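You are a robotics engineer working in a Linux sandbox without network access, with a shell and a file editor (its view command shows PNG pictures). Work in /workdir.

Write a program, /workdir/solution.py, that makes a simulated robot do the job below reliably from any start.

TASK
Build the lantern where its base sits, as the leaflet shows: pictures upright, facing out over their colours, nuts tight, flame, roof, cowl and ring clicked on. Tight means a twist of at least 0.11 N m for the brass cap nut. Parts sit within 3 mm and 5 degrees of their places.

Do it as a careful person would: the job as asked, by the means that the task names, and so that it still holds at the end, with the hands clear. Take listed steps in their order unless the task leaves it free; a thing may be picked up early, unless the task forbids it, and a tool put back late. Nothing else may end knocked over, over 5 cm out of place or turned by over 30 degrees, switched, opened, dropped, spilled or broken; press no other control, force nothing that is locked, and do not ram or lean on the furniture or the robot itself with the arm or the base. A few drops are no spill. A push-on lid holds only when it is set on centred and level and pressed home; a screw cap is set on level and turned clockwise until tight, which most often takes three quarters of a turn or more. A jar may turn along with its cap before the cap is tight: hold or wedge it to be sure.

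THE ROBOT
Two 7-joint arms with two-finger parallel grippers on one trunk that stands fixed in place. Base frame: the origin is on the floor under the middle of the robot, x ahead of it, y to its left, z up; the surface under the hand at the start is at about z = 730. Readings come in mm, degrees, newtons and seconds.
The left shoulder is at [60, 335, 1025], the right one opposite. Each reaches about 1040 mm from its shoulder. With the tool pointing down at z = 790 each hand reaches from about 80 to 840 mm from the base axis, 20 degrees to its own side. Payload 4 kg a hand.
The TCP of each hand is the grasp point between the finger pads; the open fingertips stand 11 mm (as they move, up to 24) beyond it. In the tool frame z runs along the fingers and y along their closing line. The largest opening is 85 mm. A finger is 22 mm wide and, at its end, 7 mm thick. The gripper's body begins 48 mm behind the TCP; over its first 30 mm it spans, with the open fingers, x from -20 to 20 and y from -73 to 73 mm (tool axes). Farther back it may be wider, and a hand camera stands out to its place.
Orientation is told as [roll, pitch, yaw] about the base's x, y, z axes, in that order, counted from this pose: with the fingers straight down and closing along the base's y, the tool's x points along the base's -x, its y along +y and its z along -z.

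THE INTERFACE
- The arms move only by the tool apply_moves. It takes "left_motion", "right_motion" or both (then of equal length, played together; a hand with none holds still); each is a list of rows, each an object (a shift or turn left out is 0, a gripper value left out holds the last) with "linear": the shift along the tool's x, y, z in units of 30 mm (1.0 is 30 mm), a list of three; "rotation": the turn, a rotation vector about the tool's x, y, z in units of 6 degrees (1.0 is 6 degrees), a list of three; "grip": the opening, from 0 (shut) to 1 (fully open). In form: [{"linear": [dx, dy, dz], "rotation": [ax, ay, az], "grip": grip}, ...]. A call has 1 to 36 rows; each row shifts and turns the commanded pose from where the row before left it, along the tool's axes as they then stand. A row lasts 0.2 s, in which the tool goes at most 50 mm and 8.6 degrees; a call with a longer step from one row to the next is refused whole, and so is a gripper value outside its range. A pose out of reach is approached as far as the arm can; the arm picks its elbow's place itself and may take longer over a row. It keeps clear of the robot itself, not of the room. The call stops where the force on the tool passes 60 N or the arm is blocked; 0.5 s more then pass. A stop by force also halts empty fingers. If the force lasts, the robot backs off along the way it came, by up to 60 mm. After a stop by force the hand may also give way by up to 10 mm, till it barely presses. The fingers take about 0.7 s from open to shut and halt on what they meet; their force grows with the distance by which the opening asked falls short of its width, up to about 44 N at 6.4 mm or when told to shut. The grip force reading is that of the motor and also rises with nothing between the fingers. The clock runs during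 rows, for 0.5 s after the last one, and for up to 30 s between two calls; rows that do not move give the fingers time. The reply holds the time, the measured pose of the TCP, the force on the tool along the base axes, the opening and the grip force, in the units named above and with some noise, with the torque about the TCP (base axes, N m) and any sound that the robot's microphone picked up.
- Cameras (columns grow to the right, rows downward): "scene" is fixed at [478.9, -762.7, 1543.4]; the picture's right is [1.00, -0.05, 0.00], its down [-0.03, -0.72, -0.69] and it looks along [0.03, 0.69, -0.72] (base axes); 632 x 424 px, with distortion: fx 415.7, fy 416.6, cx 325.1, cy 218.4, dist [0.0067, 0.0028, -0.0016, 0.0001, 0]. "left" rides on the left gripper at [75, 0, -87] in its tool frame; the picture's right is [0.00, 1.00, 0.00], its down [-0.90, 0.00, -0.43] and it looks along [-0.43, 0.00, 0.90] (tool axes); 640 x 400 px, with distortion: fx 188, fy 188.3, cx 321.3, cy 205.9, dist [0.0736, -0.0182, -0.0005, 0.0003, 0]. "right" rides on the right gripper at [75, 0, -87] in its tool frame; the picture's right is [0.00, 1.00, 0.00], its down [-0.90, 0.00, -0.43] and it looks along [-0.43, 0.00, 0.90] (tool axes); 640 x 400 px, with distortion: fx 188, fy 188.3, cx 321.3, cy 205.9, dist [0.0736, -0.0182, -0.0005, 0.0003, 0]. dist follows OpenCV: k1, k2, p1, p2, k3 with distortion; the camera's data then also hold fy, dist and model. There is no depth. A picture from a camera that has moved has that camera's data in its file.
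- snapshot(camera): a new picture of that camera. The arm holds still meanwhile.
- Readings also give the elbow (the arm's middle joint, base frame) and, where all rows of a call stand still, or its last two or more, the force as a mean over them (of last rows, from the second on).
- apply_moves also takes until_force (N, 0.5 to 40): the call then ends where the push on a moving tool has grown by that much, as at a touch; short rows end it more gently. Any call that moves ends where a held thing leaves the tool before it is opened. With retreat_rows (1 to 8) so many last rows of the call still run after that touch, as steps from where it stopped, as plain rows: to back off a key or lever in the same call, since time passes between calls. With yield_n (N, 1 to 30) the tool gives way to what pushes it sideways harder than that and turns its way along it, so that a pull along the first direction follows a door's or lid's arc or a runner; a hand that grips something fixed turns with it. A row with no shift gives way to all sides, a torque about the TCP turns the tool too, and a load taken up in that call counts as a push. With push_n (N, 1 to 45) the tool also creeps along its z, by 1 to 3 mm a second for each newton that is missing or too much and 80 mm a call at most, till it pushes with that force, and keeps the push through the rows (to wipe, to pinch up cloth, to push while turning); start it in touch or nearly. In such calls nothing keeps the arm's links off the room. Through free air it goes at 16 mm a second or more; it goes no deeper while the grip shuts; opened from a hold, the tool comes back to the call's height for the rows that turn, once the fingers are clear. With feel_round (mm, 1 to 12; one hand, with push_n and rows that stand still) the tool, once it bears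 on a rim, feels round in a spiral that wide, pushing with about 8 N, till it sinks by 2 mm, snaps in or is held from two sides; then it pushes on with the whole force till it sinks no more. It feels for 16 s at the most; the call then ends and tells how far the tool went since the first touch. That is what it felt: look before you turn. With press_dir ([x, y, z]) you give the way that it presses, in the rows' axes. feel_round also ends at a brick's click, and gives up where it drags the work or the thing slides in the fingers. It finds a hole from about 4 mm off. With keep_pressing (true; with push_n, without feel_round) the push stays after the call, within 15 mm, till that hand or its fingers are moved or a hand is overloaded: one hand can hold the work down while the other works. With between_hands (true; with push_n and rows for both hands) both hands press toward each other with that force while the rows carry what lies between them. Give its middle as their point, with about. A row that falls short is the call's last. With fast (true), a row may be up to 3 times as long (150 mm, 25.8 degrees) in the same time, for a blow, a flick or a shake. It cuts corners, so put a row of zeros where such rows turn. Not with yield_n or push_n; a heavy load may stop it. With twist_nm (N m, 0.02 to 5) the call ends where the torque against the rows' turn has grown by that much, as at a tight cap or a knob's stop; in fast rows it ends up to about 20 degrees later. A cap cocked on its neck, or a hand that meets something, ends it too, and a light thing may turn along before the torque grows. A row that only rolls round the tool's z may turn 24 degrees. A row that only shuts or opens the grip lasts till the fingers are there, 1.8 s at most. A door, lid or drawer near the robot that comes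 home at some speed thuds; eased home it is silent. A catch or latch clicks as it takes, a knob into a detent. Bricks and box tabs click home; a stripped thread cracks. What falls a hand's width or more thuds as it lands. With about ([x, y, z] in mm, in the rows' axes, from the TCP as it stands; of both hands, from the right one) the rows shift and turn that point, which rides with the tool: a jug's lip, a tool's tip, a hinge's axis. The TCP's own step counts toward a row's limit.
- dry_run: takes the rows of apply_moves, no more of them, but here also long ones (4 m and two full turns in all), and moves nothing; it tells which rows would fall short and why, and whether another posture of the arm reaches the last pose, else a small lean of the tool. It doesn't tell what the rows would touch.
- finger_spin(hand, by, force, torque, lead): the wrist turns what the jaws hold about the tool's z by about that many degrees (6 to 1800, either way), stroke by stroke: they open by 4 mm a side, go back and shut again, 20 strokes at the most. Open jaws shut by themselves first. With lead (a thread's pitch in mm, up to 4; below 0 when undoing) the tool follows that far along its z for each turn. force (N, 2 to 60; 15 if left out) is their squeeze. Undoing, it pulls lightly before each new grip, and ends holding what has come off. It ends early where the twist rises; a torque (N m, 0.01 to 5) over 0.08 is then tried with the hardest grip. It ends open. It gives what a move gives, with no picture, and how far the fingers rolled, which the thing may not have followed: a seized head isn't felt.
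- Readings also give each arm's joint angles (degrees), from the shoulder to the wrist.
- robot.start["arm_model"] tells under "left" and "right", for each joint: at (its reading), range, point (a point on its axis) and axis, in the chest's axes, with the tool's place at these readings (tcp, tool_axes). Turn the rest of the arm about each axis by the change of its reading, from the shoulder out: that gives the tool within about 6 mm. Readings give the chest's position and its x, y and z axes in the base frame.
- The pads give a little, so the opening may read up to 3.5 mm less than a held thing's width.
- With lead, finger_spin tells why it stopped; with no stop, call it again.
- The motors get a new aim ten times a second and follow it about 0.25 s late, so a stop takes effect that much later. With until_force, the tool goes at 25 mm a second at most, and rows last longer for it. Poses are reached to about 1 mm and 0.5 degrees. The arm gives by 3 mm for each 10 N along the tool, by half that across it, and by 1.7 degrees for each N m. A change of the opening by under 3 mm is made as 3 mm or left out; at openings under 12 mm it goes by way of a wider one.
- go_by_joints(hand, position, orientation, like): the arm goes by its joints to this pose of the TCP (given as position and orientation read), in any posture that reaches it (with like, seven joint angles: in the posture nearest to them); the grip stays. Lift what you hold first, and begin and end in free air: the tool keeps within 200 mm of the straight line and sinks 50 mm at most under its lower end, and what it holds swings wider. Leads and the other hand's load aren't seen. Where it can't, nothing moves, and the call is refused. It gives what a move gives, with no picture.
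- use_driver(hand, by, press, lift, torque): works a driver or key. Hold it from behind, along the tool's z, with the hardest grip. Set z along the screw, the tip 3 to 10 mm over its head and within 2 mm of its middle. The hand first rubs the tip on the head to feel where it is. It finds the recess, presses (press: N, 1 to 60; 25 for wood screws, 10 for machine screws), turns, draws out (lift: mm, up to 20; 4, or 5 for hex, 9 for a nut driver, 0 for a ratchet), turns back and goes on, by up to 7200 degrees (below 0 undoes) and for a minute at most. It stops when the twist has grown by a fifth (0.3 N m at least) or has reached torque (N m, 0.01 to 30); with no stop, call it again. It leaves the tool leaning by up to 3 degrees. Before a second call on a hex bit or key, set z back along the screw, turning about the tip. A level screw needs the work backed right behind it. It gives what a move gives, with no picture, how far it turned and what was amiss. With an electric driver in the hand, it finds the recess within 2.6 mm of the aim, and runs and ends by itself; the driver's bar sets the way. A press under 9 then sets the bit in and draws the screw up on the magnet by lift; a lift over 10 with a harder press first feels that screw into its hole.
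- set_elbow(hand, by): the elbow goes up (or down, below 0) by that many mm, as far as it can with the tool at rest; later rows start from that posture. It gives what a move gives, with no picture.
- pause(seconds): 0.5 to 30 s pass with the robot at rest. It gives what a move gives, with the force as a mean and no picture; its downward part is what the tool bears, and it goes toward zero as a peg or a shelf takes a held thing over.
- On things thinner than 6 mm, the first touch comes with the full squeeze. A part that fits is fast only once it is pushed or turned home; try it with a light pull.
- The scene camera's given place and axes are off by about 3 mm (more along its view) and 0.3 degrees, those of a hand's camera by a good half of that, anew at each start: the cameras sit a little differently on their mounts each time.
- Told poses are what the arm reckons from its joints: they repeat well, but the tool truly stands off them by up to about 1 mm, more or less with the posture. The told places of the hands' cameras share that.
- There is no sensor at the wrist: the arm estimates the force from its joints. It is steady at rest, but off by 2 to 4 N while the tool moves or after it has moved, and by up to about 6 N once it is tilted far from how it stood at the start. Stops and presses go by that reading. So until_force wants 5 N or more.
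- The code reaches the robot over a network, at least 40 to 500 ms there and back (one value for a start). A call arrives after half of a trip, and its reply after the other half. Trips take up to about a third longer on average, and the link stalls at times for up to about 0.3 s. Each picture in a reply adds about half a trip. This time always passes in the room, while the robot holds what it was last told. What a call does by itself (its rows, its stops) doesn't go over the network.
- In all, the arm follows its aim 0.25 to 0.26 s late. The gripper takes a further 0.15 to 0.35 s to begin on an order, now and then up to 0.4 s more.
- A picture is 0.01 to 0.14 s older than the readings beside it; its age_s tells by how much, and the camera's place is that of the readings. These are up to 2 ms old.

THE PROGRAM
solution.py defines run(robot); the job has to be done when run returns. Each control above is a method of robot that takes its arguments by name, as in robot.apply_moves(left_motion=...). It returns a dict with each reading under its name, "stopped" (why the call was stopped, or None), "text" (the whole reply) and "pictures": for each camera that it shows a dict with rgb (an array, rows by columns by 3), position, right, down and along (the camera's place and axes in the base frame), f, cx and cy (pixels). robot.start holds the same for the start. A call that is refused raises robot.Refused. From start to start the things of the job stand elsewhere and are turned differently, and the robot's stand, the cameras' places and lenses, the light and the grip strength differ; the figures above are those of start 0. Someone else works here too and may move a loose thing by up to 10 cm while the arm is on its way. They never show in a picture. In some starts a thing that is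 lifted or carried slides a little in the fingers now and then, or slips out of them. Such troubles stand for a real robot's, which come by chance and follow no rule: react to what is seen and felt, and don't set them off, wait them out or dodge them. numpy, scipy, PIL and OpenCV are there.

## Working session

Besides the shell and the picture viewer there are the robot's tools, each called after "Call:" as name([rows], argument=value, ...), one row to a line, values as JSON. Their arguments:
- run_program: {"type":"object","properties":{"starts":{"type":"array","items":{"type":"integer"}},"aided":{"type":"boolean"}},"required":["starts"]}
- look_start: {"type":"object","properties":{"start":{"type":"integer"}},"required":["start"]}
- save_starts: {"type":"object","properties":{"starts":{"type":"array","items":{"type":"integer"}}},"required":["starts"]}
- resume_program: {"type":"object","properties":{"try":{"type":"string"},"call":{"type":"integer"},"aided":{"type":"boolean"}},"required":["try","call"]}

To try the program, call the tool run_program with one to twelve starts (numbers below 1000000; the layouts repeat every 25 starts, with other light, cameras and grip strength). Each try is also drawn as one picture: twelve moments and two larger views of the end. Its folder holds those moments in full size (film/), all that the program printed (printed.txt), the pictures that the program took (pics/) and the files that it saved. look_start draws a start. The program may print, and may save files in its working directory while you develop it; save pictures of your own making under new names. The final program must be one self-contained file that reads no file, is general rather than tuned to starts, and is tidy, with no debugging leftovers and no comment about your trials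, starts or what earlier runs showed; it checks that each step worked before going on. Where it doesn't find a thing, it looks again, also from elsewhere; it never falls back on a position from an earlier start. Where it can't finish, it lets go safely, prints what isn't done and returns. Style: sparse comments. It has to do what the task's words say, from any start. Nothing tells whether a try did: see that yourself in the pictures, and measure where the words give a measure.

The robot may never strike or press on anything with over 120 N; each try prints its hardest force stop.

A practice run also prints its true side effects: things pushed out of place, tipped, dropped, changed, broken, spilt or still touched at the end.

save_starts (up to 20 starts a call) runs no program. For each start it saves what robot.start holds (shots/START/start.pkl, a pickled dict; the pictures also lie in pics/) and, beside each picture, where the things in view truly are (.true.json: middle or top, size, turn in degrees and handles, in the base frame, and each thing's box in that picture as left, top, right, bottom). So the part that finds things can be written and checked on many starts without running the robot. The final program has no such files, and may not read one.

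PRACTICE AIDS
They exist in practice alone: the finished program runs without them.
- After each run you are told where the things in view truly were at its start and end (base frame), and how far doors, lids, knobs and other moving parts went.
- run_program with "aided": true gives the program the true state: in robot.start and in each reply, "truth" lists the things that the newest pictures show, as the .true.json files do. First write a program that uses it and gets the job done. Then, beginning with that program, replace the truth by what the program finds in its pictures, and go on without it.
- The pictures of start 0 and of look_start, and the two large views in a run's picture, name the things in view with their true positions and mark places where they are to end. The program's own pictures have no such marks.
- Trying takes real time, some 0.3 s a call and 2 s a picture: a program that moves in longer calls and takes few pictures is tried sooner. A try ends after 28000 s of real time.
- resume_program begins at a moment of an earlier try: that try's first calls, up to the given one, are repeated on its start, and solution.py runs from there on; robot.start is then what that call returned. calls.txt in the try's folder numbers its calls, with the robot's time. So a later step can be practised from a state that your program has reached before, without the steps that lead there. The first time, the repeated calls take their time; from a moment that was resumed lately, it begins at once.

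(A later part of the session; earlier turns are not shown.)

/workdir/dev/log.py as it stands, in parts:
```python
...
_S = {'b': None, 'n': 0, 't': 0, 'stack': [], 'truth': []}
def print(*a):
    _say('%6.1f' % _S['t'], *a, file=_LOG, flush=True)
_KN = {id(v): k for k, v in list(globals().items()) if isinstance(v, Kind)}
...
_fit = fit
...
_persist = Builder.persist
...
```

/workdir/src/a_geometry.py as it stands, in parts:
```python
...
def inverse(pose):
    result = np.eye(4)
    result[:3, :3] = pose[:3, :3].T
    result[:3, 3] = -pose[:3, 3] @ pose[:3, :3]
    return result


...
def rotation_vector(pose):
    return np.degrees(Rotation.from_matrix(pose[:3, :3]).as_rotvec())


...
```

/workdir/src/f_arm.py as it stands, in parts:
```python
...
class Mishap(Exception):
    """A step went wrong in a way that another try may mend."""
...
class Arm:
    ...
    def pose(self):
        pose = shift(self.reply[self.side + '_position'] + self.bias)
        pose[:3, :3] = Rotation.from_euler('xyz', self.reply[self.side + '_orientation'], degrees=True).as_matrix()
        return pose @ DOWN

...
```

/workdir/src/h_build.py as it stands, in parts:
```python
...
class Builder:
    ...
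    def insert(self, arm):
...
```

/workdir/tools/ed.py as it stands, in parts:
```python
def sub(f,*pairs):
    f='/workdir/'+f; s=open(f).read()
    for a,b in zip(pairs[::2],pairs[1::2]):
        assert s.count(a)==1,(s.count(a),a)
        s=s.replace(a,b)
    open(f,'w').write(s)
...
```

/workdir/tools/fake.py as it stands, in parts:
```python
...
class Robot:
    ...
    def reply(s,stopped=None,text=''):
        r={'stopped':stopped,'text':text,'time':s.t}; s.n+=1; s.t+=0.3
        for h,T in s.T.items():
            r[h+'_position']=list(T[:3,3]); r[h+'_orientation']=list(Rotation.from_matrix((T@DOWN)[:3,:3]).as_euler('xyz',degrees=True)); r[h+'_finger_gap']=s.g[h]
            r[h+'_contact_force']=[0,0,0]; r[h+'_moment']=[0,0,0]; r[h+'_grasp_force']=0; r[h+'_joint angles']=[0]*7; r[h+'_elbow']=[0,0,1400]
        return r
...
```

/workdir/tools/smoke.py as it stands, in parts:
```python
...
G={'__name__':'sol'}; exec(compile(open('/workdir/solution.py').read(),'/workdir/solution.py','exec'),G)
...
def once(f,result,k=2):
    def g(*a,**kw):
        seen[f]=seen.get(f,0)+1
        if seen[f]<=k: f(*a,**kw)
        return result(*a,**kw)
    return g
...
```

```bash
cd /workdir && cat src/h_build.py
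```

```text
# ---------------------------------------------------------------- building

TABLE_HEIGHT = 730.0
# Places of the left hand over the base, with yaw and lean; the right hand mirrors them.
CALIBRATION_TOUR = [((-10, 70, 180), 90, 10), ((-85, 10, 180), 180, 0), ((-20, 0, 180), 180, 25), ((-20, -40, 180), 270, -25)]
SURVEY_TOURS = {'left': [((-190, 110, 180), 90, 0), ((-200, 260, 180), 90, 10), ((-100, 400, 180), 120, 15),
                         ((60, 240, 190), 180, 30), ((80, 60, 190), 180, 35)],
                'right': [((80, -130, 180), 180, 35), ((30, -450, 160), 180, 20), ((-130, -450, 160), 180, 10),
                          ((-190, -300, 160), 270, 0), ((-190, -130, 170), 270, 0)]}
SEARCH_ORDER = (FRAME, ROOF, POST, CUP, COWL, BATTERY, FLAME, BODY, RING, NUT)
SEARCH_OFFSETS = [(0, 0, 0), (50, 60, -10), (-30, -70, 0)]
RETRY_OFFSETS = [(0, 0), (0, 0), (0, 0.7), (0, -0.7), (1, 0), (-1, 0), (0, 1.4), (0, -1.4)]


class Builder:
    def __init__(self, robot):
        self.robot = robot
        self.arms = [Arm(robot, 'left'), Arm(robot, 'right')]
        self.scene = None

    def other(self, arm):
        return self.arms[arm is self.arms[0]]

    def space(self, arm):
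        return Space(self.scene, self.scene.known(arm.part) + [self.other(arm).hand])

    def move(self, arm, goal, gap=None):
        arm.follow(self.space(arm).route(arm, goal, gap or arm.gap), gap)

    def park(self, arm):
        if apart(arm.aim, arm.rest)[0] > 20:
            self.move(arm, arm.rest)

    def look_from(self, arm, pose):
        self.move(arm, arm.eased(pose), FULL_GAP)
        return arm.look()

    # ------------------------------------------------------------ looking

    def find_site(self):
        for ahead, aside in (420, -120), (340, 40), (520, -60):
            for arm in self.arms:
                arm.unfold(tool_pose(arm.shoulder + (ahead, aside * arm.sign, -10), 180, 15))
            views = [arm.look() for arm in self.arms]
            site = find_base(views, TABLE_HEIGHT - TABLE)
            if site is not None:
                return site
        raise Mishap('the base is not in sight')

    def calibrate(self, arm):
        self.park(self.other(arm))
        for rise in 0, 15, 30:
            middle = self.scene.site[:3, 3] + rise * Z
            views = [self.look_from(arm, tool_pose(middle + np.multiply(place, (1, arm.sign, 1)), yaw * arm.sign, lean))
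                     for place, yaw, lean in CALIBRATION_TOUR]
            guesses = [self.scene.site, find_base(views[1:3], self.scene.site[2, 3])]
            arm.mount, site, support = max((calibrate(views, guess) for guess in guesses if guess is not None),
                                           key=lambda result: result[2])
            if support > 0.55:
                board = carry(site, plane(BOARD_LOW, BOARD_HIGH, 10, BOARD))
                arm.grey = np.median(np.vstack([sample(v.tint, v.project(board))[v.shows(board)] for v in views]), 0)
                return site, views
        raise Mishap(f'the {arm.side} camera does not make out the base')

    def tour(self, arm, offset=0, extra=()):
        self.park(self.other(arm))
        views = []
        for place, yaw, lean in [*SURVEY_TOURS[arm.side], *extra]:
            pose = tool_pose(carry(self.scene.site, place) + offset, yaw, lean)
            while self.space(arm).room(hand_shape(FULL_GAP), arm.eased(pose)) < ROOMY:
                pose = shift(-10, 0, 15) @ pose
            views.append(self.look_from(arm, pose))
        return views

    def survey(self):
        """Finds the base, calibrates both cameras on it and finds the parts."""
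        self.scene, views, sites = Scene(self.find_site()), [], []
        for arm in self.arms:
            site, seen = self.calibrate(arm)
            sites.append(site)
            views += seen + self.tour(arm)
        site = shift(np.mean(sites, 0)[:3, 3]) @ turn(bearing(np.mean(sites, 0)[:3, 0]) * Z)
        for arm, own in zip(self.arms, sites):
            arm.bias = site[:3, 3] - own[:3, 3]
            arm.aim = arm.pose
        self.scene = Scene(site)
        for offset in SEARCH_OFFSETS[::-1]:
            if self.scene.sort_panels(views):
                break
            views += self.tour(self.arms[0], offset)
        else:
            raise Mishap('the pictures on the panels cannot be made out')
        self.discover(views)

    def discover(self, views):
        for kind in SEARCH_ORDER:
            missing = [part for part in self.scene.parts if part.shape is kind and part.pose is None]
            if missing:
                self.scene.discover(missing, views)

    def search(self, part):
        for offset in SEARCH_OFFSETS:
            views = []
            for arm in self.arms:
                views += self.tour(arm, offset, [((x, 50 * arm.sign, 210), 180, lean) for x, lean in [(-190, 10), (20, 30)]])
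            self.discover(views)
            if part.pose is not None:
                return
        raise Lost(f'the {part.name} is nowhere in sight')

    def inspect(self, part):
        """Close pictures of a part from different sides."""
        targets, views = circle(0.6 * part.shape.radius, part.centre, 99)[0], []
        for arm in sorted(self.arms, key=lambda arm: norm(arm.shoulder - part.centre)):
            for slant in (45, 45, 10)[:3 - len(views)]:
                self.park(self.other(arm))
                pose = self.space(arm).viewpoint(arm, targets, [part], 100 + part.shape.radius, slant,
                                                 [part.centre - view.eye for view in views])
                if pose is not None:
                    views.append(self.look_from(arm, pose))
        if not views:
            raise Mishap(f'no camera gets near the {part.name}')
        return views

    def locate(self, part):
        """Makes sure of a loose part's pose, searching for it if it is not where it was."""
        for _ in range(3):
            if part.pose is None:
                self.search(part)
            views, spot = self.inspect(part), part.centre
            score, pose = self.scene.recognise(part, views, spot)
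            if score < 0.62 and len(part.shape.tilts) > 1:
                score, pose = self.scene.recognise(part, views, spot, thorough=True)
            if score > 0.42:
                flipped = part.shape is PANEL and pose[:3, 1] @ part.pose[:3, 1] < 0
                part.pose = pose @ QUARTERS[2 * flipped]
                return
            part.pose = None
            self.scene.discover([part], views)
        raise Mishap(f'the {part.name} cannot be made out')

    def sight(self, arm, helper):
        """Measures the held part and its mates in the same pictures; returns its seat as the mates truly stand."""
        part, views = arm.part, [hand.look() for hand in (arm, helper) if hand]
        things = self.scene.known(None, part.seat[:3, 3], 200) + [Thing(finger_shape(round(arm.gap)), arm.pose)]
        for view in views:
            self.scene.anchor(view, part.mates, things)
        for mate in part.mates:
            mate.pose = fit(mate.shape, mate.seat, views, (0.8, 0.8, 0.4, 0.5, 0.5, 2.5), 2.5,
                            others=[thing for thing in things if thing is not mate])[0]
        tool, others = shift(views[0].offset) @ arm.pose, [thing for thing in things if thing is not part]
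        pads = tool_pose(carry(tool, (fingertip(arm.gap) - 10) * Z), bearing(tool[:3, 1]) - 90)
        part.pose = fit_held(part.shape, tool @ arm.hold, views, pads, others)
        arm.hold = inverse(tool) @ part.pose
        part.pose = arm.pose @ arm.hold
        return shift(-views[0].offset) @ true_seat(part)

    # ------------------------------------------------------------ handling

    def plan(self, part, things=None):
        """A transfer of the part straight to its seat, or None."""
        if part.pose[2, 2] < 0.8 and part.shape is not NUT:
            return None
        space = Space(self.scene, things or self.scene.known(part))
        goals = [part.seat @ repeat for repeat in part.shape.repeats]
        return plan_transfer(self.arms, part, goals, space, part.sunk, part.entry)

    def pick(self, part, transfer):
        arm, kind = transfer.arm, part.shape
        self.park(self.other(arm))
        ready = arm.eased(backed(part.pose @ transfer.grip, 50))
        self.move(arm, ready, transfer.opening)
        part.certain = False
        pose, support = fit(kind, part.pose, [arm.look()], (2, 2, 0.2, 0.5, 0.5, 3), 3.5,
                            others=self.scene.known(part, part.centre, 150))
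        if support < 0.2:
            raise Mishap(f'the {part.name} has moved')
        part.pose, part.origin, tool = pose, pose, pose @ transfer.grip
        arm.follow([backed(tool, 35)])
        if arm.feel(backed(tool, 4), 8):
            arm.follow([tool])
            arm.settle(tool, within=0.8)
            arm.set_gap(0)
        if abs(arm.gap - transfer.width) > min(2.5, transfer.width / 2):
            arm.set_gap(transfer.opening)
            arm.follow([ready], step=15)
            raise Mishap(f'the fingers missed the {part.name}')
        missed = local(arm.pose, tool[:3, 3]) * (1, 0, 1)
        arm.part, arm.hold, arm.width = part, shift(missed) @ inverse(transfer.grip), transfer.width
        self.lift(arm)

    def lift(self, arm):
        """Draws the held part straight up, clear of its stand or its seat."""
        part, tool = arm.part, arm.aim
        across, up = np.split(local(part.seat, part.pose[:3, 3]), [2])
        height = max(part.entry + 5 - up[0], 5) if norm(across) < 10 else 25
        if norm(across) < 10 and not arm.feel(raised(tool, height), 5, 12):
            raise Mishap(f'the {part.name} is stuck')
        arm.follow([raised(tool, height), arm.eased(raised(tool, height + 20))], step=12)

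    def release(self, arm):
        arm.part = None
        arm.set_gap(arm.width + 10)
        arm.follow([backed(arm.aim, 20), arm.eased(backed(arm.aim, 42))], step=12)

    def put_down(self, arm, goal):
        tool = goal @ inverse(arm.hold)
        self.move(arm, arm.eased(raised(tool, 42)))
        arm.feel(raised(tool, 4), 5)
        arm.feel(raised(tool, -0.5), 1)
        self.release(arm)

    def post_helper(self, arm):
        """Brings the free hand's camera to where it sees the held part and its mates from the side."""
        helper, part = self.other(arm), arm.part
        wide, _, high = part.shape.corners.max(0)
        targets = carry(part.pose, [(x * wide, 0, z) for x in (-0.8, 0, 0.8) for z in (-20, 0, high / 3, high / 1.5)])
        lowered = Thing(arm.hand.shape, part.seat @ inverse(arm.hold))
        space = Space(self.scene, self.scene.known() + [arm.hand, lowered])
        bones = cKDTree(np.vstack([arm.bones(arm.pose), arm.bones(lowered.pose)]))
        unlike = [part.centre - carry(arm.pose, CAMERA_AT)] + [part.seat[:3, 0]] * 4 * (part.shape is PANEL)
        pose = space.viewpoint(helper, targets, [part, lowered], 110 + 0.6 * part.shape.radius, 65, unlike,
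                               lambda pose: bones.query(helper.bones(pose))[0].min() > 160)
        try:
            if pose is not None:
                helper.follow(space.route(helper, pose, FULL_GAP), FULL_GAP)
                return helper
        except Mishap:
            self.park(helper)
        return None

    def lower(self, arm, seat):
        """Slides the held part down to its seat; returns how far above that it stops."""
        part = arm.part
        mouth = max(part.entry - 17, 0)
        for height, step in (mouth, 1.2), (min(mouth, 10), 5), (-1.5, 1.5):
            proud = part.pose[2, 3] - seat[2, 3]
            if proud > height + 1 and not arm.feel(raised(arm.aim, height - proud), step):
                break
        return part.pose[2, 3] - seat[2, 3]

    def click(self, arm):
        """Presses the held part, harder and harder, till it snaps home or begins to slide in the fingers."""
        start, height = arm.aim, arm.pose[2, 3]
        while 'snap' not in arm.sounds and arm.load < 44 and arm.pose[2, 3] > height - 4.5:
            arm.follow([raised(arm.aim, -2.5)] * 2, step=1.5)
        arm.follow([start], step=5)
        return 'snap' in arm.sounds

    def caught(self, arm, free_load):
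        """Tries with a light pull whether the held nut has caught the thread."""
        start = arm.aim
        arm.follow([raised(start, arm.pose[2, 3] + 3.5 - start[2, 3])] * 2, step=2)
        pull = free_load - arm.load
        arm.follow([start], step=2)
        return pull > 4

    def insert(self, arm):
        part, arm.sounds = arm.part, ''

        def over(seat, height):
            return raised(seat, part.entry + height) @ inverse(arm.hold)

        self.move(arm, arm.eased(over(true_seat(part), 25)))
        helper = self.post_helper(arm)
        for offset in RETRY_OFFSETS:
            seat = self.sight(arm, helper)
            aimed = over(seat @ shift(*offset, 0), 2)
            arm.feel(raised(aimed, 3), 5)
            arm.follow([aimed])
            arm.settle(aimed, arm.hold[:3, 3])
            free_load = arm.load
            proud = self.lower(arm, seat)
            if proud > 3 and part.shape is not PANEL:
                arm.feel_round()
                proud = self.lower(arm, seat)
            if 3 < proud < 25:
                seat = self.sight(arm, helper)
                proud = self.lower(arm, seat)
            if part.clicks:
                home = proud < 5 and self.click(arm)
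            elif part.shape is NUT:
                home = self.caught(arm, free_load)
            else:
                home = proud < (25 if part.shape is PANEL else 3)
            if home:
                part.pose, part.placed = part.seat, True
                return self.release(arm)
            arm.follow([raised(arm.aim, max(part.entry + 7 - proud, 7))], step=8)
        raise Mishap(f'the {part.name} does not go home')

    def tighten(self, nut):
        width, options = NUT.pinch.width, []
        for arm, lean in itertools.product(self.arms, range(0, 20)):
            heading = bearing(nut.seat[:3, 3] - arm.shoulder) + 180
            tool = backed(tool_pose(carry(nut.seat, (8 + lean / 5) * Z), heading, lean), fingertip(width) - 5)
            options.append((lean + arm.strain(tool) if arm.strain(raised(tool, 3)) < 1 else np.inf, arm, tool))
        _, arm, tool = min(options, key=lambda option: option[0])
        self.park(self.other(arm))
        self.move(arm, arm.eased(raised(tool, 35)), width + 12)
        if not arm.feel(raised(tool, 3), 5):
            raise Mishap('the fingers do not get round the cap nut')
        arm.follow([tool])
        arm.settle(tool, within=0.5)
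        for _ in range(3):
            arm.call('finger_spin', hand=arm.side, by=1500, force=20, torque=0.16, lead=PITCH / 2)
            tight = 'rose to the torque' in arm.reply['text']
            if tight:
                break
        nut.pose = raised(nut.seat, -THREAD)
        arm.follow([arm.eased(raised(arm.aim, 35))], step=12)
        if not tight:
            raise Mishap('a cap nut does not get tight')

    def recover(self):
        """Puts back what a hand still holds and brings both hands clear."""
        for arm in sorted(self.arms, key=lambda arm: arm.part is not None):
            if arm.part:
                self.lift(arm)
                self.put_down(arm, arm.part.origin)
            try:
                self.park(arm)
            except Mishap:
                arm.feel(arm.eased(raised(backed(arm.aim, 30), 30)), 5, 15)
                self.park(arm)

    def fallen(self, part):
        """Where to look first for a part that has slipped out."""
        for pose in part.origin, part.seat:
            if norm((part.centre - carry(pose, part.shape.centre))[:2]) < 15:
                return pose
        return self.scene.laid(part.shape, shift(-part.pose[:3, 3]) @ part.pose, part.centre)

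    def set_aside(self, part):
        transfer = plan_detour(self.arms, part, Space(self.scene, self.scene.known(part)))
        if not transfer:
            raise Mishap(f'the {part.name} cannot be reached')
        self.pick(part, transfer)
        self.put_down(transfer.arm, transfer.goal)

    def clear_ahead(self, part):
        """Moves a part out while it can be had, if the lantern would hem it in by the time it is due."""
        index = self.scene.parts.index(part)
        built = [Thing(earlier.shape, earlier.seat) for earlier in self.scene.parts[:index]]
        things = self.scene.jig + built + [later for later in self.scene.parts[index + 1:] if later.pose is not None]
        if part.pose is not None and apart(part.pose, self.scene.site)[0] < 220:
            transfer = self.plan(part, things) or plan_detour(self.arms, part, Space(self.scene, things))
            if not transfer or transfer.cost > 6:
                self.locate(part)
                if plan_detour(self.arms, part, Space(self.scene, self.scene.known(part))):
                    self.set_aside(part)

    def install(self, part):
        while not part.placed:
            if not part.certain:
                self.locate(part)
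            if not part.clicks and any(np.less(apart(part.pose, part.seat @ r), (2, 8)).all() for r in part.shape.repeats):
                part.placed = True
            elif transfer := self.plan(part):
                part.seat = transfer.goal
                self.pick(part, transfer)
                self.insert(transfer.arm)
            elif part.detours < 6:
                part.detours += 1
                self.set_aside(part)
            else:
                raise Lost(f'the {part.name} offers no grip')
        if part.shape is NUT:
            self.tighten(part)
        part.done = True

    def persist(self, step, part, tries=6):
        for attempt in range(tries):
            try:
                if attempt:
                    self.recover()
                return step(part)
            except Mishap as mishap:
                print(f'Trouble: {mishap}.')
                if isinstance(mishap, Slipped):
                    part.pose = self.fallen(part)
        raise Lost(f'the {part.name} could not be fitted')

    def build(self):
        self.survey()
        for part in self.scene.parts:
            if part.shape in (NUT, ROOF, COWL, RING):
                self.persist(self.clear_ahead, part)
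        for part in self.scene.parts:
            self.persist(self.install, part)
        self.recover()


def true_seat(part):
    """The part's seat, moved as its mates stand off theirs where it meets them."""
    if not part.mates:
        return part.seat
    mouth = raised(part.seat, part.entry)
    nominal = np.array([np.clip(local(mouth, mate.seat[:3, 3]), -46, 46) * X for mate in part.mates])
    actual = np.array([carry(inverse(mouth) @ mate.pose @ inverse(mate.seat) @ mouth, point)
                       for mate, point in zip(part.mates, nominal)])
    skew = np.degrees(actual[:, 1] @ nominal[:, 0] / (nominal[:, 0] @ nominal[:, 0] + 1))
    return part.seat @ shift(*actual.mean(0)[:2], 0) @ turn(skew * Z)


def run(robot):
    builder = Builder(robot)
    try:
        builder.build()
    except (Mishap, Lost) as trouble:
        print(f'Stopped: {trouble}.')
```

```bash
cd /workdir && cat dev/log.py tools/fake.py tools/smoke.py tools/mk.sh tools/w.sh tools/ed.py
```

```text
# ================================================================ development logging (not in the final program)
import os, pickle, time, traceback, sys
np.set_printoptions(precision=1, suppress=True, linewidth=200)
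_T0 = time.time(); _LOG = open('log.txt', 'w'); _say = print
_START = int(os.getcwd().split('start')[-1]) if 'start' in os.getcwd() else -1
_S = {'b': None, 'n': 0, 't': 0, 'stack': [], 'truth': []}
def print(*a):
    _say('%6.1f' % _S['t'], *a, file=_LOG, flush=True)
_KN = {id(v): k for k, v in list(globals().items()) if isinstance(v, Kind)}
def _pz(pose): return '%s t%.1f@%.0f' % (pose[:3, 3], angle(pose[:3, 2], Z), bearing(pose[:3, 2]))
def _truth(part):
    tt = [t for t in _S['truth'] or [] if part.name in t['name'] and 'centre' in t]
    if not tt or part.pose is None: return ''
    t = min(tt, key=lambda t: norm(t['centre'] - part.centre))
    return 'TRUE-est %s tilt %s/%.1f yaw %s' % (t['centre'] - part.centre, t.get('tilt'), angle(part.pose[:3, 2], Z), t.get('yaw'))
_call = Arm.call
def _logged_call(self, control, **k):
    before = self.reply
    try:
        return _call(self, control, **k)
    finally:
        r, h = self.reply, self.side
        if r is not before:
            _S['t'] = r['time']; _S['truth'] = r.get('truth')
            ex = [l for l in r['text'].split('\n') if l and not l.startswith(('time', 'left_', 'right_', 'chest', 'left joints', 'right joints'))]
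            rows = k.get(h + '_motion', [])
            o = {a: b for a, b in k.items() if a not in (h + '_motion', 'press_dir', 'position', 'orientation', 'like', 'hand')}
            print('   ', h[0], '/'.join(_S['stack'][-1:]), len(rows) or control, o or '', self.pose[:3, 3], np.array(r[h + '_orientation']), 'F', np.array(r[h + '_contact_force']),
                  'M', r[h + '_moment'], 'g', r[h + '_finger_gap'], r[h + '_grasp_force'], 'q', np.round(r[h + '_joint angles']).astype(int), *ex)
Arm.call = _logged_call
def _look(self):
    r = self.robot.snapshot(camera=self.side); p = dict(r['pictures'][self.side]); v = View(p, self)
    _S['truth'] = r.get('truth'); _S['n'] += 1; v.n = _S['n']; sc = _S['b'].scene
    p['rgb'] = cv2.imencode('.png', p['rgb'], [cv2.IMWRITE_PNG_COMPRESSION, 1])[1]
    os.makedirs('v', exist_ok=True)
    pickle.dump(dict(picture=p, side=self.side, pose=self.pose, gap=self.gap, bias=self.bias, mount=self.mount, grey=self.grey, truth=r.get('truth'), tag=list(_S['stack']),
                     site=sc and sc.site, poses=sc and [q.pose for q in sc.parts], seats=sc and [q.seat for q in sc.parts], time=_S['t'],
                     arms=[(a.pose, a.gap, a.part and sc.parts.index(a.part), a.hold) for a in _S['b'].arms]), open('v/%d.pkl' % v.n, 'wb'))
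    print('    look', v.n, self.side[0], '/'.join(_S['stack']))
    return v
Arm.look = _look
_fit = fit
def fit(shape, pose, views, *a, **k):
    out = _fit(shape, pose, views, *a, **k)
    if _S['stack'] and _S['stack'][-1] not in ('recognise',):
        print('  fit', _KN.get(id(shape)), [v.n for v in views], 'sup %.2f' % out[1], 'd', out[0][:3, 3] - pose[:3, 3], 'rot', rotation_vector(out[0] @ inverse(pose)), '->', _pz(out[0]), 'off', *[v.offset for v in views if v.offset.any()])
        pickle.dump((_KN.get(id(shape)), [(v.n, v.pose) for v in views], pose, out, list(_S['stack'])), open('fits.pkl', 'ab'))
    return out
def _wrap(cls, name, after=None):
    if not hasattr(cls, name): return
    f = getattr(cls, name)
    def g(self, *a, **k):
        _S['stack'].append(name); t0 = time.process_time()
        try:
            out = f(self, *a, **k)
        finally:
            _S['stack'].pop()
        if after: after(self, out, time.process_time() - t0, *a, **k)
        return out
    setattr(cls, name, g)
def _rec(self, out, dt, part, views, spot, *a, **k):
    print('  recognise', part.name, [v.n for v in views], spot, k or '', 'score %.2f' % out[0], carry(out[1], part.shape.centre), 'tilt %.0f' % angle(out[1][:3, 2], Z), 'cpu %.0f' % dt)
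    pickle.dump((_KN.get(id(part.shape)), [(v.n, v.pose) for v in views], spot, out[::-1], _S['stack'] + ['recognise']), open('fits.pkl', 'ab'))
def _surv(self, out, dt):
    print('SITE', _pz(self.scene.site), 'yaw %.2f' % bearing(self.scene.site[:3, 0]), [(a.bias, a.mount[:3, 3]) for a in self.arms], 'cpu %.0f' % dt)
    for p in self.scene.parts: print('FOUND', p.name, None if p.pose is None else '%s %.0f' % (p.centre, angle(p.pose[:3, 2], Z)))
def _pick(self, out, dt, part, t):
    print('PICKED', part.name, t.arm.side, 'cost %.1f' % t.cost, 'open', t.opening, 'lean %.0f->%.0f' % (angle((part.origin @ t.grip)[:3, 2], -Z), angle((t.goal @ t.grip)[:3, 2], -Z)), _truth(part))
def _sight(self, out, dt, arm, *a, **k):
    print('SIGHT', arm.part.name, 'part', _pz(arm.part.pose), 'seat', _pz(out), 'yaw %.1f/%.1f' % (bearing(arm.part.pose[:3, 0]), bearing(out[:3, 0])), _truth(arm.part))
_wrap(Scene, 'recognise', _rec); _wrap(Builder, 'survey', _surv); _wrap(Builder, 'pick', _pick); _wrap(Builder, 'sight', _sight)
_wrap(Builder, 'locate', lambda s, o, dt, part, *a: print('LOCATED', part.name, part.centre, 'cpu %.0f' % dt, _truth(part)))
_wrap(Builder, 'lower', lambda s, o, dt, arm, *a: print('LOWERED', arm.part.name, 'proud %.1f' % o, _truth(arm.part)))
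_wrap(Builder, 'install', lambda s, o, dt, part: print('DONE', part.name, 'real %d' % (time.time() - _T0), _truth(part)))
for _n in 'calibrate tour search inspect release put_down post_helper insert tighten recover set_aside park move click verify'.split(): _wrap(Builder, _n)
_persist = Builder.persist
def _go_on(self, step, part, **k):
    try:
        return _persist(self, step, part, **k)
    except Exception as e:
        print('GAVE UP', part.name, e if isinstance(e, Mishap) else traceback.format_exc()); _say('GAVE UP', part.name)
        _S['fails'] = _S.get('fails', 0) + 1
        if _S['fails'] > GO_ON: raise Mishap('too many')
        try: self.recover()
        except Mishap as m:
            print('recover failed', m)
            for a in self.arms:
                a.part = None; a.aim = a.pose; a.set_gap(a.gap + 12); a.follow([a.eased(raised(a.aim, max(0, 1000 - a.aim[2, 3])))])
GO_ON = 4
Builder.persist = _go_on
_init = Builder.__init__
def _new(self, robot):
    _S['b'] = self; _init(self, robot)
Builder.__init__ = _new
_run = run
def run(robot):
    try: _run(robot)
    except Exception as e:
        print(traceback.format_exc()); _say('CRASH', repr(e)[:100])
"""Kinematic dry run of the whole builder with perception replaced by stored poses."""
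import sys,time; sys.path.insert(0,'/workdir/tools')
import dev
from dev import *
cv2.setNumThreads(1)
class Robot:
    class Refused(Exception): pass
    def __init__(s,n):
        s.start=start(n); s.T={h:rpy(s.start[h+'_position'],s.start[h+'_orientation']) for h in('left','right')}; s.g={'left':85,'right':85}; s.t=0; s.n=0; s.pics=0; s.width=0; s.twists=0
    def reply(s,stopped=None,text=''):
        r={'stopped':stopped,'text':text,'time':s.t}; s.n+=1; s.t+=0.3
        for h,T in s.T.items():
            r[h+'_position']=list(T[:3,3]); r[h+'_orientation']=list(Rotation.from_matrix((T@DOWN)[:3,:3]).as_euler('xyz',degrees=True)); r[h+'_finger_gap']=s.g[h]
            r[h+'_contact_force']=[0,0,0]; r[h+'_moment']=[0,0,0]; r[h+'_grasp_force']=0; r[h+'_joint angles']=[0]*7; r[h+'_elbow']=[0,0,1400]
        return r
    def apply_moves(s,**k):
        for h in s.T:
            for row in k.get(h+'_motion',[]):
                l=np.array(row.get('linear',[0,0,0]))*30; a=np.array(row.get('rotation',[0,0,0]))*6; f=3 if k.get('fast') else 1
                assert norm(l)<=50*f and norm(a)<=8.6*f,(l,a)
                s.T[h]=s.T[h]@shift(l)@turn(a); s.t+=max(0.2,norm(l)/25*('until_force' in k))
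                if 'grip' in row: s.g[h]=max(row['grip']*85,s.width); s.t+=0.5
                arm=[a for a in s.b.arms if a.side==h][0]
                if arm.strain(s.T[h])>3: print('   strain',h,np.round(arm.posture(s.T[h])))
        s.t+=0.5
        if 'twist_nm' in k:
            s.twists+=1
            if s.twists%10>7: return s.reply('twist')
        return s.reply(text='heard: click' if 'push_n' in k else '')
    def go_by_joints(s,hand,position,orientation,like): s.T[hand]=rpy(position,orientation); s.t+=8; return s.reply()
    def pause(s,seconds): s.t+=seconds; return s.reply()
    def finger_spin(s,hand,**k): s.t+=10; s.g[hand]=28; return s.reply('the twist at the wrist rose to the torque asked for')
    def snapshot(s,camera):
        p=dict(s.start['pictures'][camera]); T=s.T[camera]; s.pics+=1
        p['position']=carry(T,CAMERA_AT); R=T[:3,:3]; p['right']=R@Y; p['down']=R@[-.9026,0,-.4305]; p['along']=R@[-.4305,0,.9026]
        return {'pictures':{camera:p},'text':'','stopped':None}
def go(n,only=None):
    poses=pickle.load(open(f'/workdir/tools/found{n}.pkl','rb')); site=shift(660,-25+Y0.get(n,0),759)
    r=Robot(n); b=r.b=Builder(r)
    dev.find_base=lambda *a: site
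    dev.calibrate=lambda *a:(np.eye(4),site,0.8)
    dev.fit=lambda shape,pose,*a,**k:(pose,0.8)
    def disc(self,parts,views):
        for p in parts:
            p.pose=poses[self.parts.index(p)]
            if p.pose is None: p.pose=self.laid(p.shape,turn(p.shape.tilts[1]*X),carry(site,(-150,-450,0)))
    def sp(self,views):
        for p,rack in zip([p for p in self.parts if p.mark],[RACKS[i] for i in np.random.RandomState(n).permutation(4)]): p.pose=site@rack
    Scene.discover=disc; Scene.sort_panels=sp; Scene.recognise=lambda self,part,*a,**k:(0.8,part.pose); Scene.anchor=lambda *a:None
    def wrap(name):
        f=getattr(Builder,name)
        def g(*a,**k):
            t0=time.time()
            if name=='pick':
                part,t=a[:2]; r.width=t.width; T=part.pose@t.grip; E=t.goal@t.grip
                print('%5.0fs %-12s at %s tilt %3.0f | %-5s cost %.1f open %d lean %2.0f->%2.0f post %s -> %s grip %s%s'%(r.t,part.name,np.round(part.centre),angle(part.pose[:3,2],Z),t.arm.side,t.cost,t.opening,angle(T[:3,2],-Z),angle(E[:3,2],-Z),np.round(t.arm.posture(T)),np.round(t.arm.posture(E)),np.round(t.grip[:3,3]),'' if apart(t.goal,part.seat)[0]<1 else ' DETOUR %s'%np.round(t.goal[:3,3])),flush=True)
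            out=f(b,*a,**k)
            if time.time()-t0>8: print('      slow',name,int(time.time()-t0))
            if name=='post_helper' and out is None: print('      no helper')
            if name=='inspect' and len(out)<3: print('      few views',len(out))
            return out
        setattr(b,name,g)
    for nm in 'pick','plan','post_helper','inspect','move': wrap(nm)
    t0=time.time()
    try: b.build()
    except Mishap as m: print('STOP',m)
    print('start',n,'sim',int(r.t),'calls',r.n,'pics',r.pics,'cpu',int(time.time()-t0))
if __name__=='__main__':
    for n in map(int,sys.argv[1:]): go(n)
"""Runs the dev build (solution.py) on the fake robot; real perception code is executed once per kind, results ignored."""
import sys,os,time; sys.path.insert(0,'/workdir/tools')
import fake,pickle,numpy as np
n=int(sys.argv[1]) if len(sys.argv)>1 else 8
os.makedirs(f'/tmp/smoke_start{n}',exist_ok=True); os.chdir(f'/tmp/smoke_start{n}')
G={'__name__':'sol'}; exec(compile(open('/workdir/solution.py').read(),'/workdir/solution.py','exec'),G)
poses=pickle.load(open(f'/workdir/tools/found{n}.pkl','rb')); site=fake.shift(660,-25+fake.Y0.get(n,0),759)
r=fake.Robot(n); B,S=G['Builder'],G['Scene']; seen={}
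def once(f,result,k=2):
    def g(*a,**kw):
        seen[f]=seen.get(f,0)+1
        if seen[f]<=k: f(*a,**kw)
        return result(*a,**kw)
    return g
G['find_base']=once(G['find_base'],lambda *a:site); G['calibrate']=once(G['calibrate'],lambda *a:(np.eye(4),site,0.8))
fn='_fit' if '_fit' in G else 'fit'; G[fn]=once(G[fn],lambda s,p,*a,**k:(p,0.8),150)
def disc(self,parts,views):
    for p in parts: p.pose=poses[self.parts.index(p)]
def sp(self,views):
    for p,k in zip([p for p in self.parts if p.mark],(2,1,0,3)): p.pose=site@G['RACKS'][k]
S.discover=once(S.discover,disc); S.sort_panels=once(S.sort_panels,sp); S.recognise=once(S.recognise,lambda s,p,*a,**k:(0.8,np.eye(4) if p.pose is None else p.pose),20)
S.anchor=once(S.anchor,lambda s,v,*a:setattr(v,'offset',np.zeros(3)),30)
pick,init=B.pick,B.__init__
def p2(s,part,t): r.width=t.width; return pick(s,part,t)
def i2(s,robot): r.b=s; init(s,robot)
B.pick,B.__init__=p2,i2
G['run'](r); print('sim',int(r.t),'calls',r.n,'pics',r.pics)
if os.path.exists('log.txt'): os.system('grep -A12 -E "Traceback|Trouble|GAVE" log.txt | cut -c1-200 | head -40; grep -c DONE log.txt')
#!/bin/bash
cd /workdir; cat src/*.py dev/log.py "$@" > solution.py; python -m py_compile solution.py && wc -l solution.py
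#!/bin/bash
# w.sh RUN START T0 T1 [cols]: log window without joint angles
awk -v a=$3 -v b=$4 '$1+0>=a && $1+0<=b' /workdir/runs/0$1_start$2/log.txt | sed -E 's/ q \[[^]]*\]//; s/  +/ /g; s/\[ /[/g; s/ \]/]/g; s/stopped: the force on the tool changed/FORCE/; s/\{.until_force.: ([0-9]+)\}/uf\1/' | if [ -z "$M" ]; then sed -E 's/ M \[[^]]*\]//'; else cat; fi | grep -v " look " | cut -c1-${5:-190}
def sub(f,*pairs):
    f='/workdir/'+f; s=open(f).read()
    for a,b in zip(pairs[::2],pairs[1::2]):
        assert s.count(a)==1,(s.count(a),a)
        s=s.replace(a,b)
    open(f,'w').write(s)
def between(f,a,b,new):
    "replace from the start of a up to the start of b (None: end of file)"
    f='/workdir/'+f; s=open(f).read(); assert s.count(a)==1,(s.count(a),a)
    i=s.index(a); j=len(s) if b is None else s.index(b,i+1)
    open(f,'w').write(s[:i]+new+s[j:])
```

```bash
cd /workdir && cat tools/dev.py && cat > /tmp/e.py <<'EOF'
import sys; sys.path.insert(0,'/workdir/tools')
from ed import *
sub('dev/log.py',
"def _logged_call(self, control, **k):\n    before = self.reply\n",
"class _Stop(BaseException): pass\nLIMIT, REAL = 3600, 7000\ndef _logged_call(self, control, **k):\n    before = self.reply\n    if _S['t'] > LIMIT or time.time() - _T0 > REAL: raise _Stop()\n",
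"not in ('recognise',):", "not in ('recognise', 'held'):",
"def _wrap(cls", """_held = fit_held
def fit_held(shape, pose, views, *a):
    _S['stack'].append('held'); t0 = time.process_time()
    try: out = _held(shape, pose, views, *a)
    finally: _S['stack'].pop()
    sup = _fit(shape, out, views, [0.01] * 6, 1, others=a[1])[1]
    print('  held', _KN.get(id(shape)), [v.n for v in views], 'sup %.2f' % sup, 'd', out[:3, 3] - pose[:3, 3], 'rot', rotation_vector(out @ inverse(pose)), 'off', *[v.offset for v in views], 'cpu %.0f' % (time.process_time() - t0))
    pickle.dump((_KN.get(id(shape)), [(v.n, v.pose) for v in views], pose, (out, sup), list(_S['stack'])), open('fits.pkl', 'ab'))
    return out
def _wrap(cls""",
"for _n in 'calibrate", "_wrap(Builder, 'click', lambda s, o, dt, *a: print('CLICK', o)); _wrap(Builder, 'caught', lambda s, o, dt, *a: print('CAUGHT', o))\nfor _n in 'calibrate",
" move click verify'", " move lift'",
"isinstance(e, Mishap) else", "isinstance(e, (Mishap, Lost)) else",
"raise Mishap('too many')", "raise _Stop()",
"    except Exception as e:\n        print(traceback.format_exc()); _say('CRASH'", "    except _Stop: _say('GUARD')\n    except Exception as e:\n        print(traceback.format_exc()); _say('CRASH'",
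"def _go_on(self, step, part, **k):\n    try:\n        return _persist(self, step, part, **k)", "TRIES = 4\ndef _go_on(self, step, part, **k):\n    try:\n        return _persist(self, step, part, TRIES)",
"    for p in self.scene.parts: print('FOUND'", "    pickle.dump([p.pose for p in self.scene.parts], open('found.pkl', 'wb'))\n    for p in self.scene.parts: print('FOUND'",
)
sub('tools/fake.py',
"""        if 'twist_nm' in k:
            s.twists+=1
            if s.twists%10>7: return s.reply('twist')
        return s.reply(text='heard: click' if 'push_n' in k else '')""", "        return s.reply(text='heard: snap')",
"return s.reply('the twist at the wrist rose to the torque asked for')", "return s.reply(text='the twist at the wrist rose to the torque asked for')",
"p.pose=site@rack\n", "p.pose=site@rack; p.certain=True\n        return True\n    dev.fit_held=lambda shape,pose,*a:pose; Builder.caught=lambda *a:True\n",
"np.random.RandomState(n).permutation(4)", "(2,1,0,3)",
"except Mishap as m", "except (Mishap,Lost) as m")
sub('tools/smoke.py',
"p.pose=site@G['RACKS'][k]\n", "p.pose=site@G['RACKS'][k]; p.certain=True\n    return True\nB.caught=once(B.caught,lambda *a:True,9)\n")
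EOF
python /tmp/e.py && tools/mk.sh && time OMP_NUM_THREADS=1 python tools/smoke.py 8
```

```text
import sys,glob; sys.path.insert(0,'/workdir/tools')
from cam import pk,tile,show,crop,proj,start,ortho,onz,tri
import pickle,os
try: os.remove('/tmp/m.png')
except OSError: pass
for f in sorted(glob.glob('/workdir/src/*.py')): exec(compile(open(f).read(),f,'exec'))
np.set_printoptions(precision=2,suppress=True,linewidth=150)
from cal0 import adj
CAL=pickle.load(open('/workdir/tools/cal_start0.pkl','rb'))
def pic0(run,n):
    p=pk(run,n)
    if 'pictures' in p: side,p=list(p['pictures'].items())[0]; p['side']=side
    return adj(p,CAL[p['side']])
def dots(p,P,centre,half,size=450,col=(255,0,0)):
    im,M=crop(p,centre,half,size); im=im.copy()
    if len(P):
        for u,v in proj(p,P)@M[:,:2].T+M[:,2]:
            if abs(u)<5000 and abs(v)<5000: cv2.circle(im,(int(u*16),int(v*16)),14,col,-1,cv2.LINE_AA,4)
    return im[::-1,::-1].copy()
def vis(p,shape,pose):
    eye=local(pose,p['position']); P,T=shape.contour(eye); k=~shape.hides(eye,P,-0.15)
    return carry(pose,P[k]),T[k]@pose[:3,:3].T
def rpy(pos,o):
    T=shift(pos); T[:3,:3]=Rotation.from_euler('xyz',o,degrees=True).as_matrix(); return T@DOWN
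class FakeArm:
    def __init__(s): s.bias=np.zeros(3); s.mount=np.eye(4)
Y0={1:-100,23:-100,7:-50,8:-50,2:50,4:50,5:50,9:50,19:100,22:100}
SURV=[1,2,4,5,6,8,9,10,12,19,22,23]
def mkview(p,arms):
    if p['side']=='scene': v=View(p)
    else:
        a=arms[p['side']]; a.pose=shift(p['tool'][0]+a.bias); a.pose[:3,:3]=p['tool'][1]; a.gap=p['gap']; v=View(p,a)
    v.truth=p.get('truth'); return v
def survey(s):
    arms={'left':FakeArm(),'right':FakeArm()}; V={}
    for f in sorted(glob.glob(f'/workdir/runs/01[02]_start{s}/*.pkl')): V[f.split('/')[-1][:-4]]=mkview(pickle.load(open(f,'rb')),arms)
    return arms,V
def vdots(v,P,centre,half,size=300,col=(255,0,0),im=None):
    u=v.project(np.array(centre,float)); s=size/(2*half*v.scale(centre)); M=np.array([[s,0,size/2-s*u[0]],[0,s,size/2-s*u[1]]])
    im=cv2.warpAffine(np.clip(v.rgb if im is None else im,0,255).astype(np.uint8),M,(size,size),flags=cv2.INTER_CUBIC)
    if len(P):
        for a,b in v.project(P)@M[:,:2].T+M[:,2]:
            if abs(a)<5000 and abs(b)<5000: cv2.circle(im,(int(a*16),int(b*16)),13,col,-1,cv2.LINE_AA,4)
    return im[::-1,::-1].copy()
def vdraw(v,shape,pose,size=300,half=None,**k):
    return vdots(v,carry(pose,visible_edges(v,shape,pose,**k)[0]),carry(pose,shape.centre),half or shape.radius*1.5,size)
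def calibrated(s):
    arms,V=survey(s); site=shift(660,-25+Y0.get(s,0),759)
    for side,a in arms.items():
        a.mount,a.site,a.sup=calibrate([v for n,v in V.items() if n[:2]=='c'+side[0]],site@nudge(np.array([1.5,-1.5,0,0,0,1]))); a.bias=site[:3,3]-a.site[:3,3]
    return arms,V,site
def truths(V):
    out={}
    for v in V.values():
        for t in v.truth or []:
            if not any(k[0]==t['name'] and norm(np.subtract(k[1],t['centre']))<12 for k in out): out[t['name'],tuple(t['centre'])]=t
    return list(out.values())
NAMES={'cup':CUP,'body':BODY,'battery':BATTERY,'flame':FLAME,'cowl':COWL,'ring':RING,'nut':NUT,'roof':ROOF}
def mkscene(s):
    arms,V,site=calibrated(s); sc=Scene(site); hv=[v for v in V.values() if v.arm]
    P=carry(site,plane(BOARD_LOW,BOARD_HIGH,10,BOARD).reshape(-1,3))
    for a in arms.values(): a.grey=np.median(np.vstack([sample(v.tint,v.project(P))[v.shows(P)] for v in hv if v.arm is a]),0)
    sc.sort_panels(hv)
    return arms,V,hv,sc
KINDS={k:v for k,v in globals().items() if isinstance(v,Kind)}
def rview(run,s,n,pose=None):
    d=pickle.load(open(f'/workdir/runs/{run:03d}_start{s}/v/{n}.pkl','rb')); a=FakeArm()
    a.pose,a.gap,a.bias,a.mount,a.grey,a.side=d['pose'],d['gap'],d['bias'],d['mount'],d['grey'],d['side']
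    if 'survey' in d['tag']:
        fs=sorted(glob.glob(f'/workdir/runs/{run:03d}_start{s}/v/*.pkl'),key=lambda f:int(f.split('/')[-1][:-4]))
        e=next(e for e in (pickle.load(open(f,'rb')) for f in fs[n:]) if e['side']==a.side and 'survey' not in e['tag'])
        a.pose=shift(e['bias']-a.bias)@a.pose; a.bias,a.mount,a.grey=e['bias'],e['mount'],e['grey']; d['site']=e['site']
    p=dict(d['picture']); p['rgb']=cv2.imdecode(p['rgb'],1); v=View(p,a); v.d=d; v.n=n; v.truth=d['truth']
    if pose is not None: v.offset=pose[:3,3]-v.pose[:3,3]
    return v
def rscene(v):
    sc=Scene(v.d['site'])
    for p,a,b in zip(sc.parts,v.d['poses'],v.d['seats']): p.pose,p.seat=a,b
    return sc
def rfits(run,s):
    f=open(f'/workdir/runs/{run:03d}_start{s}/fits.pkl','rb'); out=[]
    try:
        while True: out.append(pickle.load(f))
    except EOFError: return out
def label(im,t):
    im=np.ascontiguousarray(im); cv2.putText(im,t,(3,13),0,0.45,(0,0,0),3); cv2.putText(im,t,(3,13),0,0.45,(255,255,0),1); return im
1796 solution.py
 181.7 Trouble: the right hand has no clear way.
 188.1     r move 28  [ 416.2 -443.8 1000. ] [  -0.   10. -180.] F [0 0 0] M [0, 0, 0] g 48.0 0 q [0 0 0 0 0 0 0] heard: snap
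 192.4     r move 15  [ 615.1 -255.   797.2] [  -0.  -20. -180.] F [0 0 0] M [0, 0, 0] g 85.0 0 q [0 0 0 0 0 0 0] heard: snap
 192.4     look 31 r install/locate/inspect
 196.9     r move 16  [ 630.  -240.1  797.2] [  0. -20.  90.] F [0 0 0] M [0, 0, 0] g 85.0 0 q [0 0 0 0 0 0 0] heard: snap
 196.9     look 32 r install/locate/inspect
 205.4     r move 36  [ 675.4 -281.2  820.7] [  0. -20. -30.] F [0 0 0] M [0, 0, 0] g 85.0 0 q [0 0 0 0 0 0 0] heard: snap
 205.4     look 33 r install/locate/inspect
 205.4   recognise candle body [31, 32, 33] [ 630.  -255.   758.5]  score 0.53 [ 618.3 -251.1  758. ] tilt 90 cpu 1
 205.4 LOCATED candle body [ 630.  -255.   758.5] cpu 2 
 211.9     r move 26  [ 630.  -255.   831.9] [ -0.  -0. 145.] F [0 0 0] M [0, 0, 0] g 56.0 0 q [0 0 0 0 0 0 0] heard: snap
 211.9     look 34 r install/pick
 211.9   fit BODY [34] sup 0.80 d [0. 0. 0.] rot [0. 0. 0.] -> [ 630.  -255.   738.5] t0.0@-116 off
20
sim 1236 calls 442 pics 124
real	1m34.196s
user	1m33.276s
sys	0m0.215s
```

```bash
cd /workdir && awk '$1+0>=150 && $1+0<=182' /tmp/smoke_start8/log.txt | cut -c1-150 | tail -30; grep PICKED /tmp/smoke_start8/log.txt
```

```text
 153.4     r move 20  [ 630.4 -462.4  787.6] [ -0. -20.  90.] F [0 0 0] M [0, 0, 0] g 85.0 0 q [0 0 0 0 0 0 0] heard: snap
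 153.4     look 28 r install/locate/inspect
 155.5     r move 4  [ 630.4 -406.7  789.4] [-0. -0. 90.] F [0 0 0] M [0, 0, 0] g 85.0 0 q [0 0 0 0 0 0 0] heard: snap
 155.5     look 29 r install/locate/inspect
 155.5   recognise candle body [27, 28, 29] [ 630.4 -477.3  748.9]  score 0.52 [ 634.3 -487.7  749. ] tilt 90 cpu 1
 155.5 LOCATED candle body [ 630.4 -477.3  748.9] cpu 2 
 162.8     r move 30  [ 635.1 -519.6  791.7] [  0.   43.9 -83.6] F [0 0 0] M [0, 0, 0] g 56.0 0 q [0 0 0 0 0 0 0] heard: snap
 162.8     look 30 r install/set_aside/pick
 162.8   fit BODY [30] sup 0.80 d [0. 0. 0.] rot [0. 0. 0.] -> [ 628.1 -457.4  748.6] t88.9@-84 off
 163.8     r pick 1  [ 633.9 -509.3  780.9] [  0.   43.9 -83.6] F [0 0 0] M [0, 0, 0] g 56.0 0 q [0 0 0 0 0 0 0] heard: snap
 165.9     r pick 4 {'until_force': 7} [ 631.6 -487.9  758.6] [  0.   43.9 -83.6] F [0 0 0] M [0, 0, 0] g 56.0 0 q [0 0 0 0 0 0 0] heard: snap
 166.9     r pick 1  [ 631.2 -485.1  755.7] [  0.   43.9 -83.6] F [0 0 0] M [0, 0, 0] g 56.0 0 q [0 0 0 0 0 0 0] heard: snap
 168.4     r pick 1  [ 631.2 -485.1  755.7] [  0.   43.9 -83.6] F [0 0 0] M [0, 0, 0] g 38 0 q [0 0 0 0 0 0 0] heard: snap
 170.2     r lift 5  [ 631.2 -485.1  800.7] [  0.   43.9 -83.6] F [0 0 0] M [0, 0, 0] g 38 0 q [0 0 0 0 0 0 0] heard: snap
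 170.2 PICKED candle body right cost 2.3 open 56 lean 44->45 
 174.4     r move 17  [ 625.7 -249.9  809. ] [  0. -45. -50.] F [0 0 0] M [0, 0, 0] g 38 0 q [0 0 0 0 0 0 0] heard: snap
 176.8     r put_down 8 {'until_force': 7} [ 625.7 -249.9  771. ] [  0. -45. -50.] F [0 0 0] M [0, 0, 0] g 38 0 q [0 0 0 0 0 0 0] heard: snap
 178.6     r put_down 5 {'until_force': 7} [ 625.7 -249.9  766.5] [  0. -45. -50.] F [0 0 0] M [0, 0, 0] g 38 0 q [0 0 0 0 0 0 0] heard: snap
 180.1     r release 1  [ 625.7 -249.9  766.5] [  0. -45. -50.] F [0 0 0] M [0, 0, 0] g 48.0 0 q [0 0 0 0 0 0 0] heard: snap
 181.7     r release 4  [ 606.6 -227.2  796.2] [  0. -45. -50.] F [0 0 0] M [0, 0, 0] g 48.0 0 q [0 0 0 0 0 0 0] heard: snap
 181.7 Trouble: the right hand has no clear way.
 118.2 PICKED candle cup right cost 1.4 open 66 lean 0->0 
 170.2 PICKED candle body right cost 2.3 open 56 lean 44->45 
 219.2 PICKED candle body right cost 1.0 open 56 lean 0->0 
 273.2 PICKED battery right cost 2.1 open 44 lean 1->0 
 323.9 PICKED flame top right cost 3.1 open 56 lean 30->60 
 358.1 PICKED flame top right cost 0.8 open 56 lean 0->0 
 403.9 PICKED post right cost 2.1 open 38 lean 30->30 
 447.5 PICKED post left cost 1.5 open 38 lean 30->30 
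 489.4 PICKED post left cost 1.6 open 38 lean 20->20 
 531.8 PICKED post left cost 0.9 open 38 lean 10->10 
 574.4 PICKED flower panel left cost 1.4 open 21 lean 10->10 
 616.1 PICKED wave panel left cost 2.9 open 21 lean 37->37 
 663.5 PICKED sun panel right cost 2.0 open 21 lean 0->0 
 700.1 PICKED leaf panel left cost 0.8 open 21 lean 20->20 
 741.3 PICKED top frame right cost 4.0 open 45 lean 0->0 
 791.6 PICKED cap nut right cost 1.9 open 38.8 lean 10->10 
 862.2 PICKED cap nut right cost 2.2 open 38.8 lean 10->10 
 930.3 PICKED cap nut right cost 2.0 open 38.8 lean 14->20 
1002.3 PICKED cap nut left cost 1.9 open 38.8 lean 10->10 
1068.4 PICKED roof right cost 0.8 open 56 lean 10->10 
1119.1 PICKED cowl right cost 3.1 open 68 lean 0->0 
1168.7 PICKED ring right cost 4.4 open 58.4 lean 36->60 
1206.9 PICKED ring right cost 1.1 open 22.4 lean 10->10 
```

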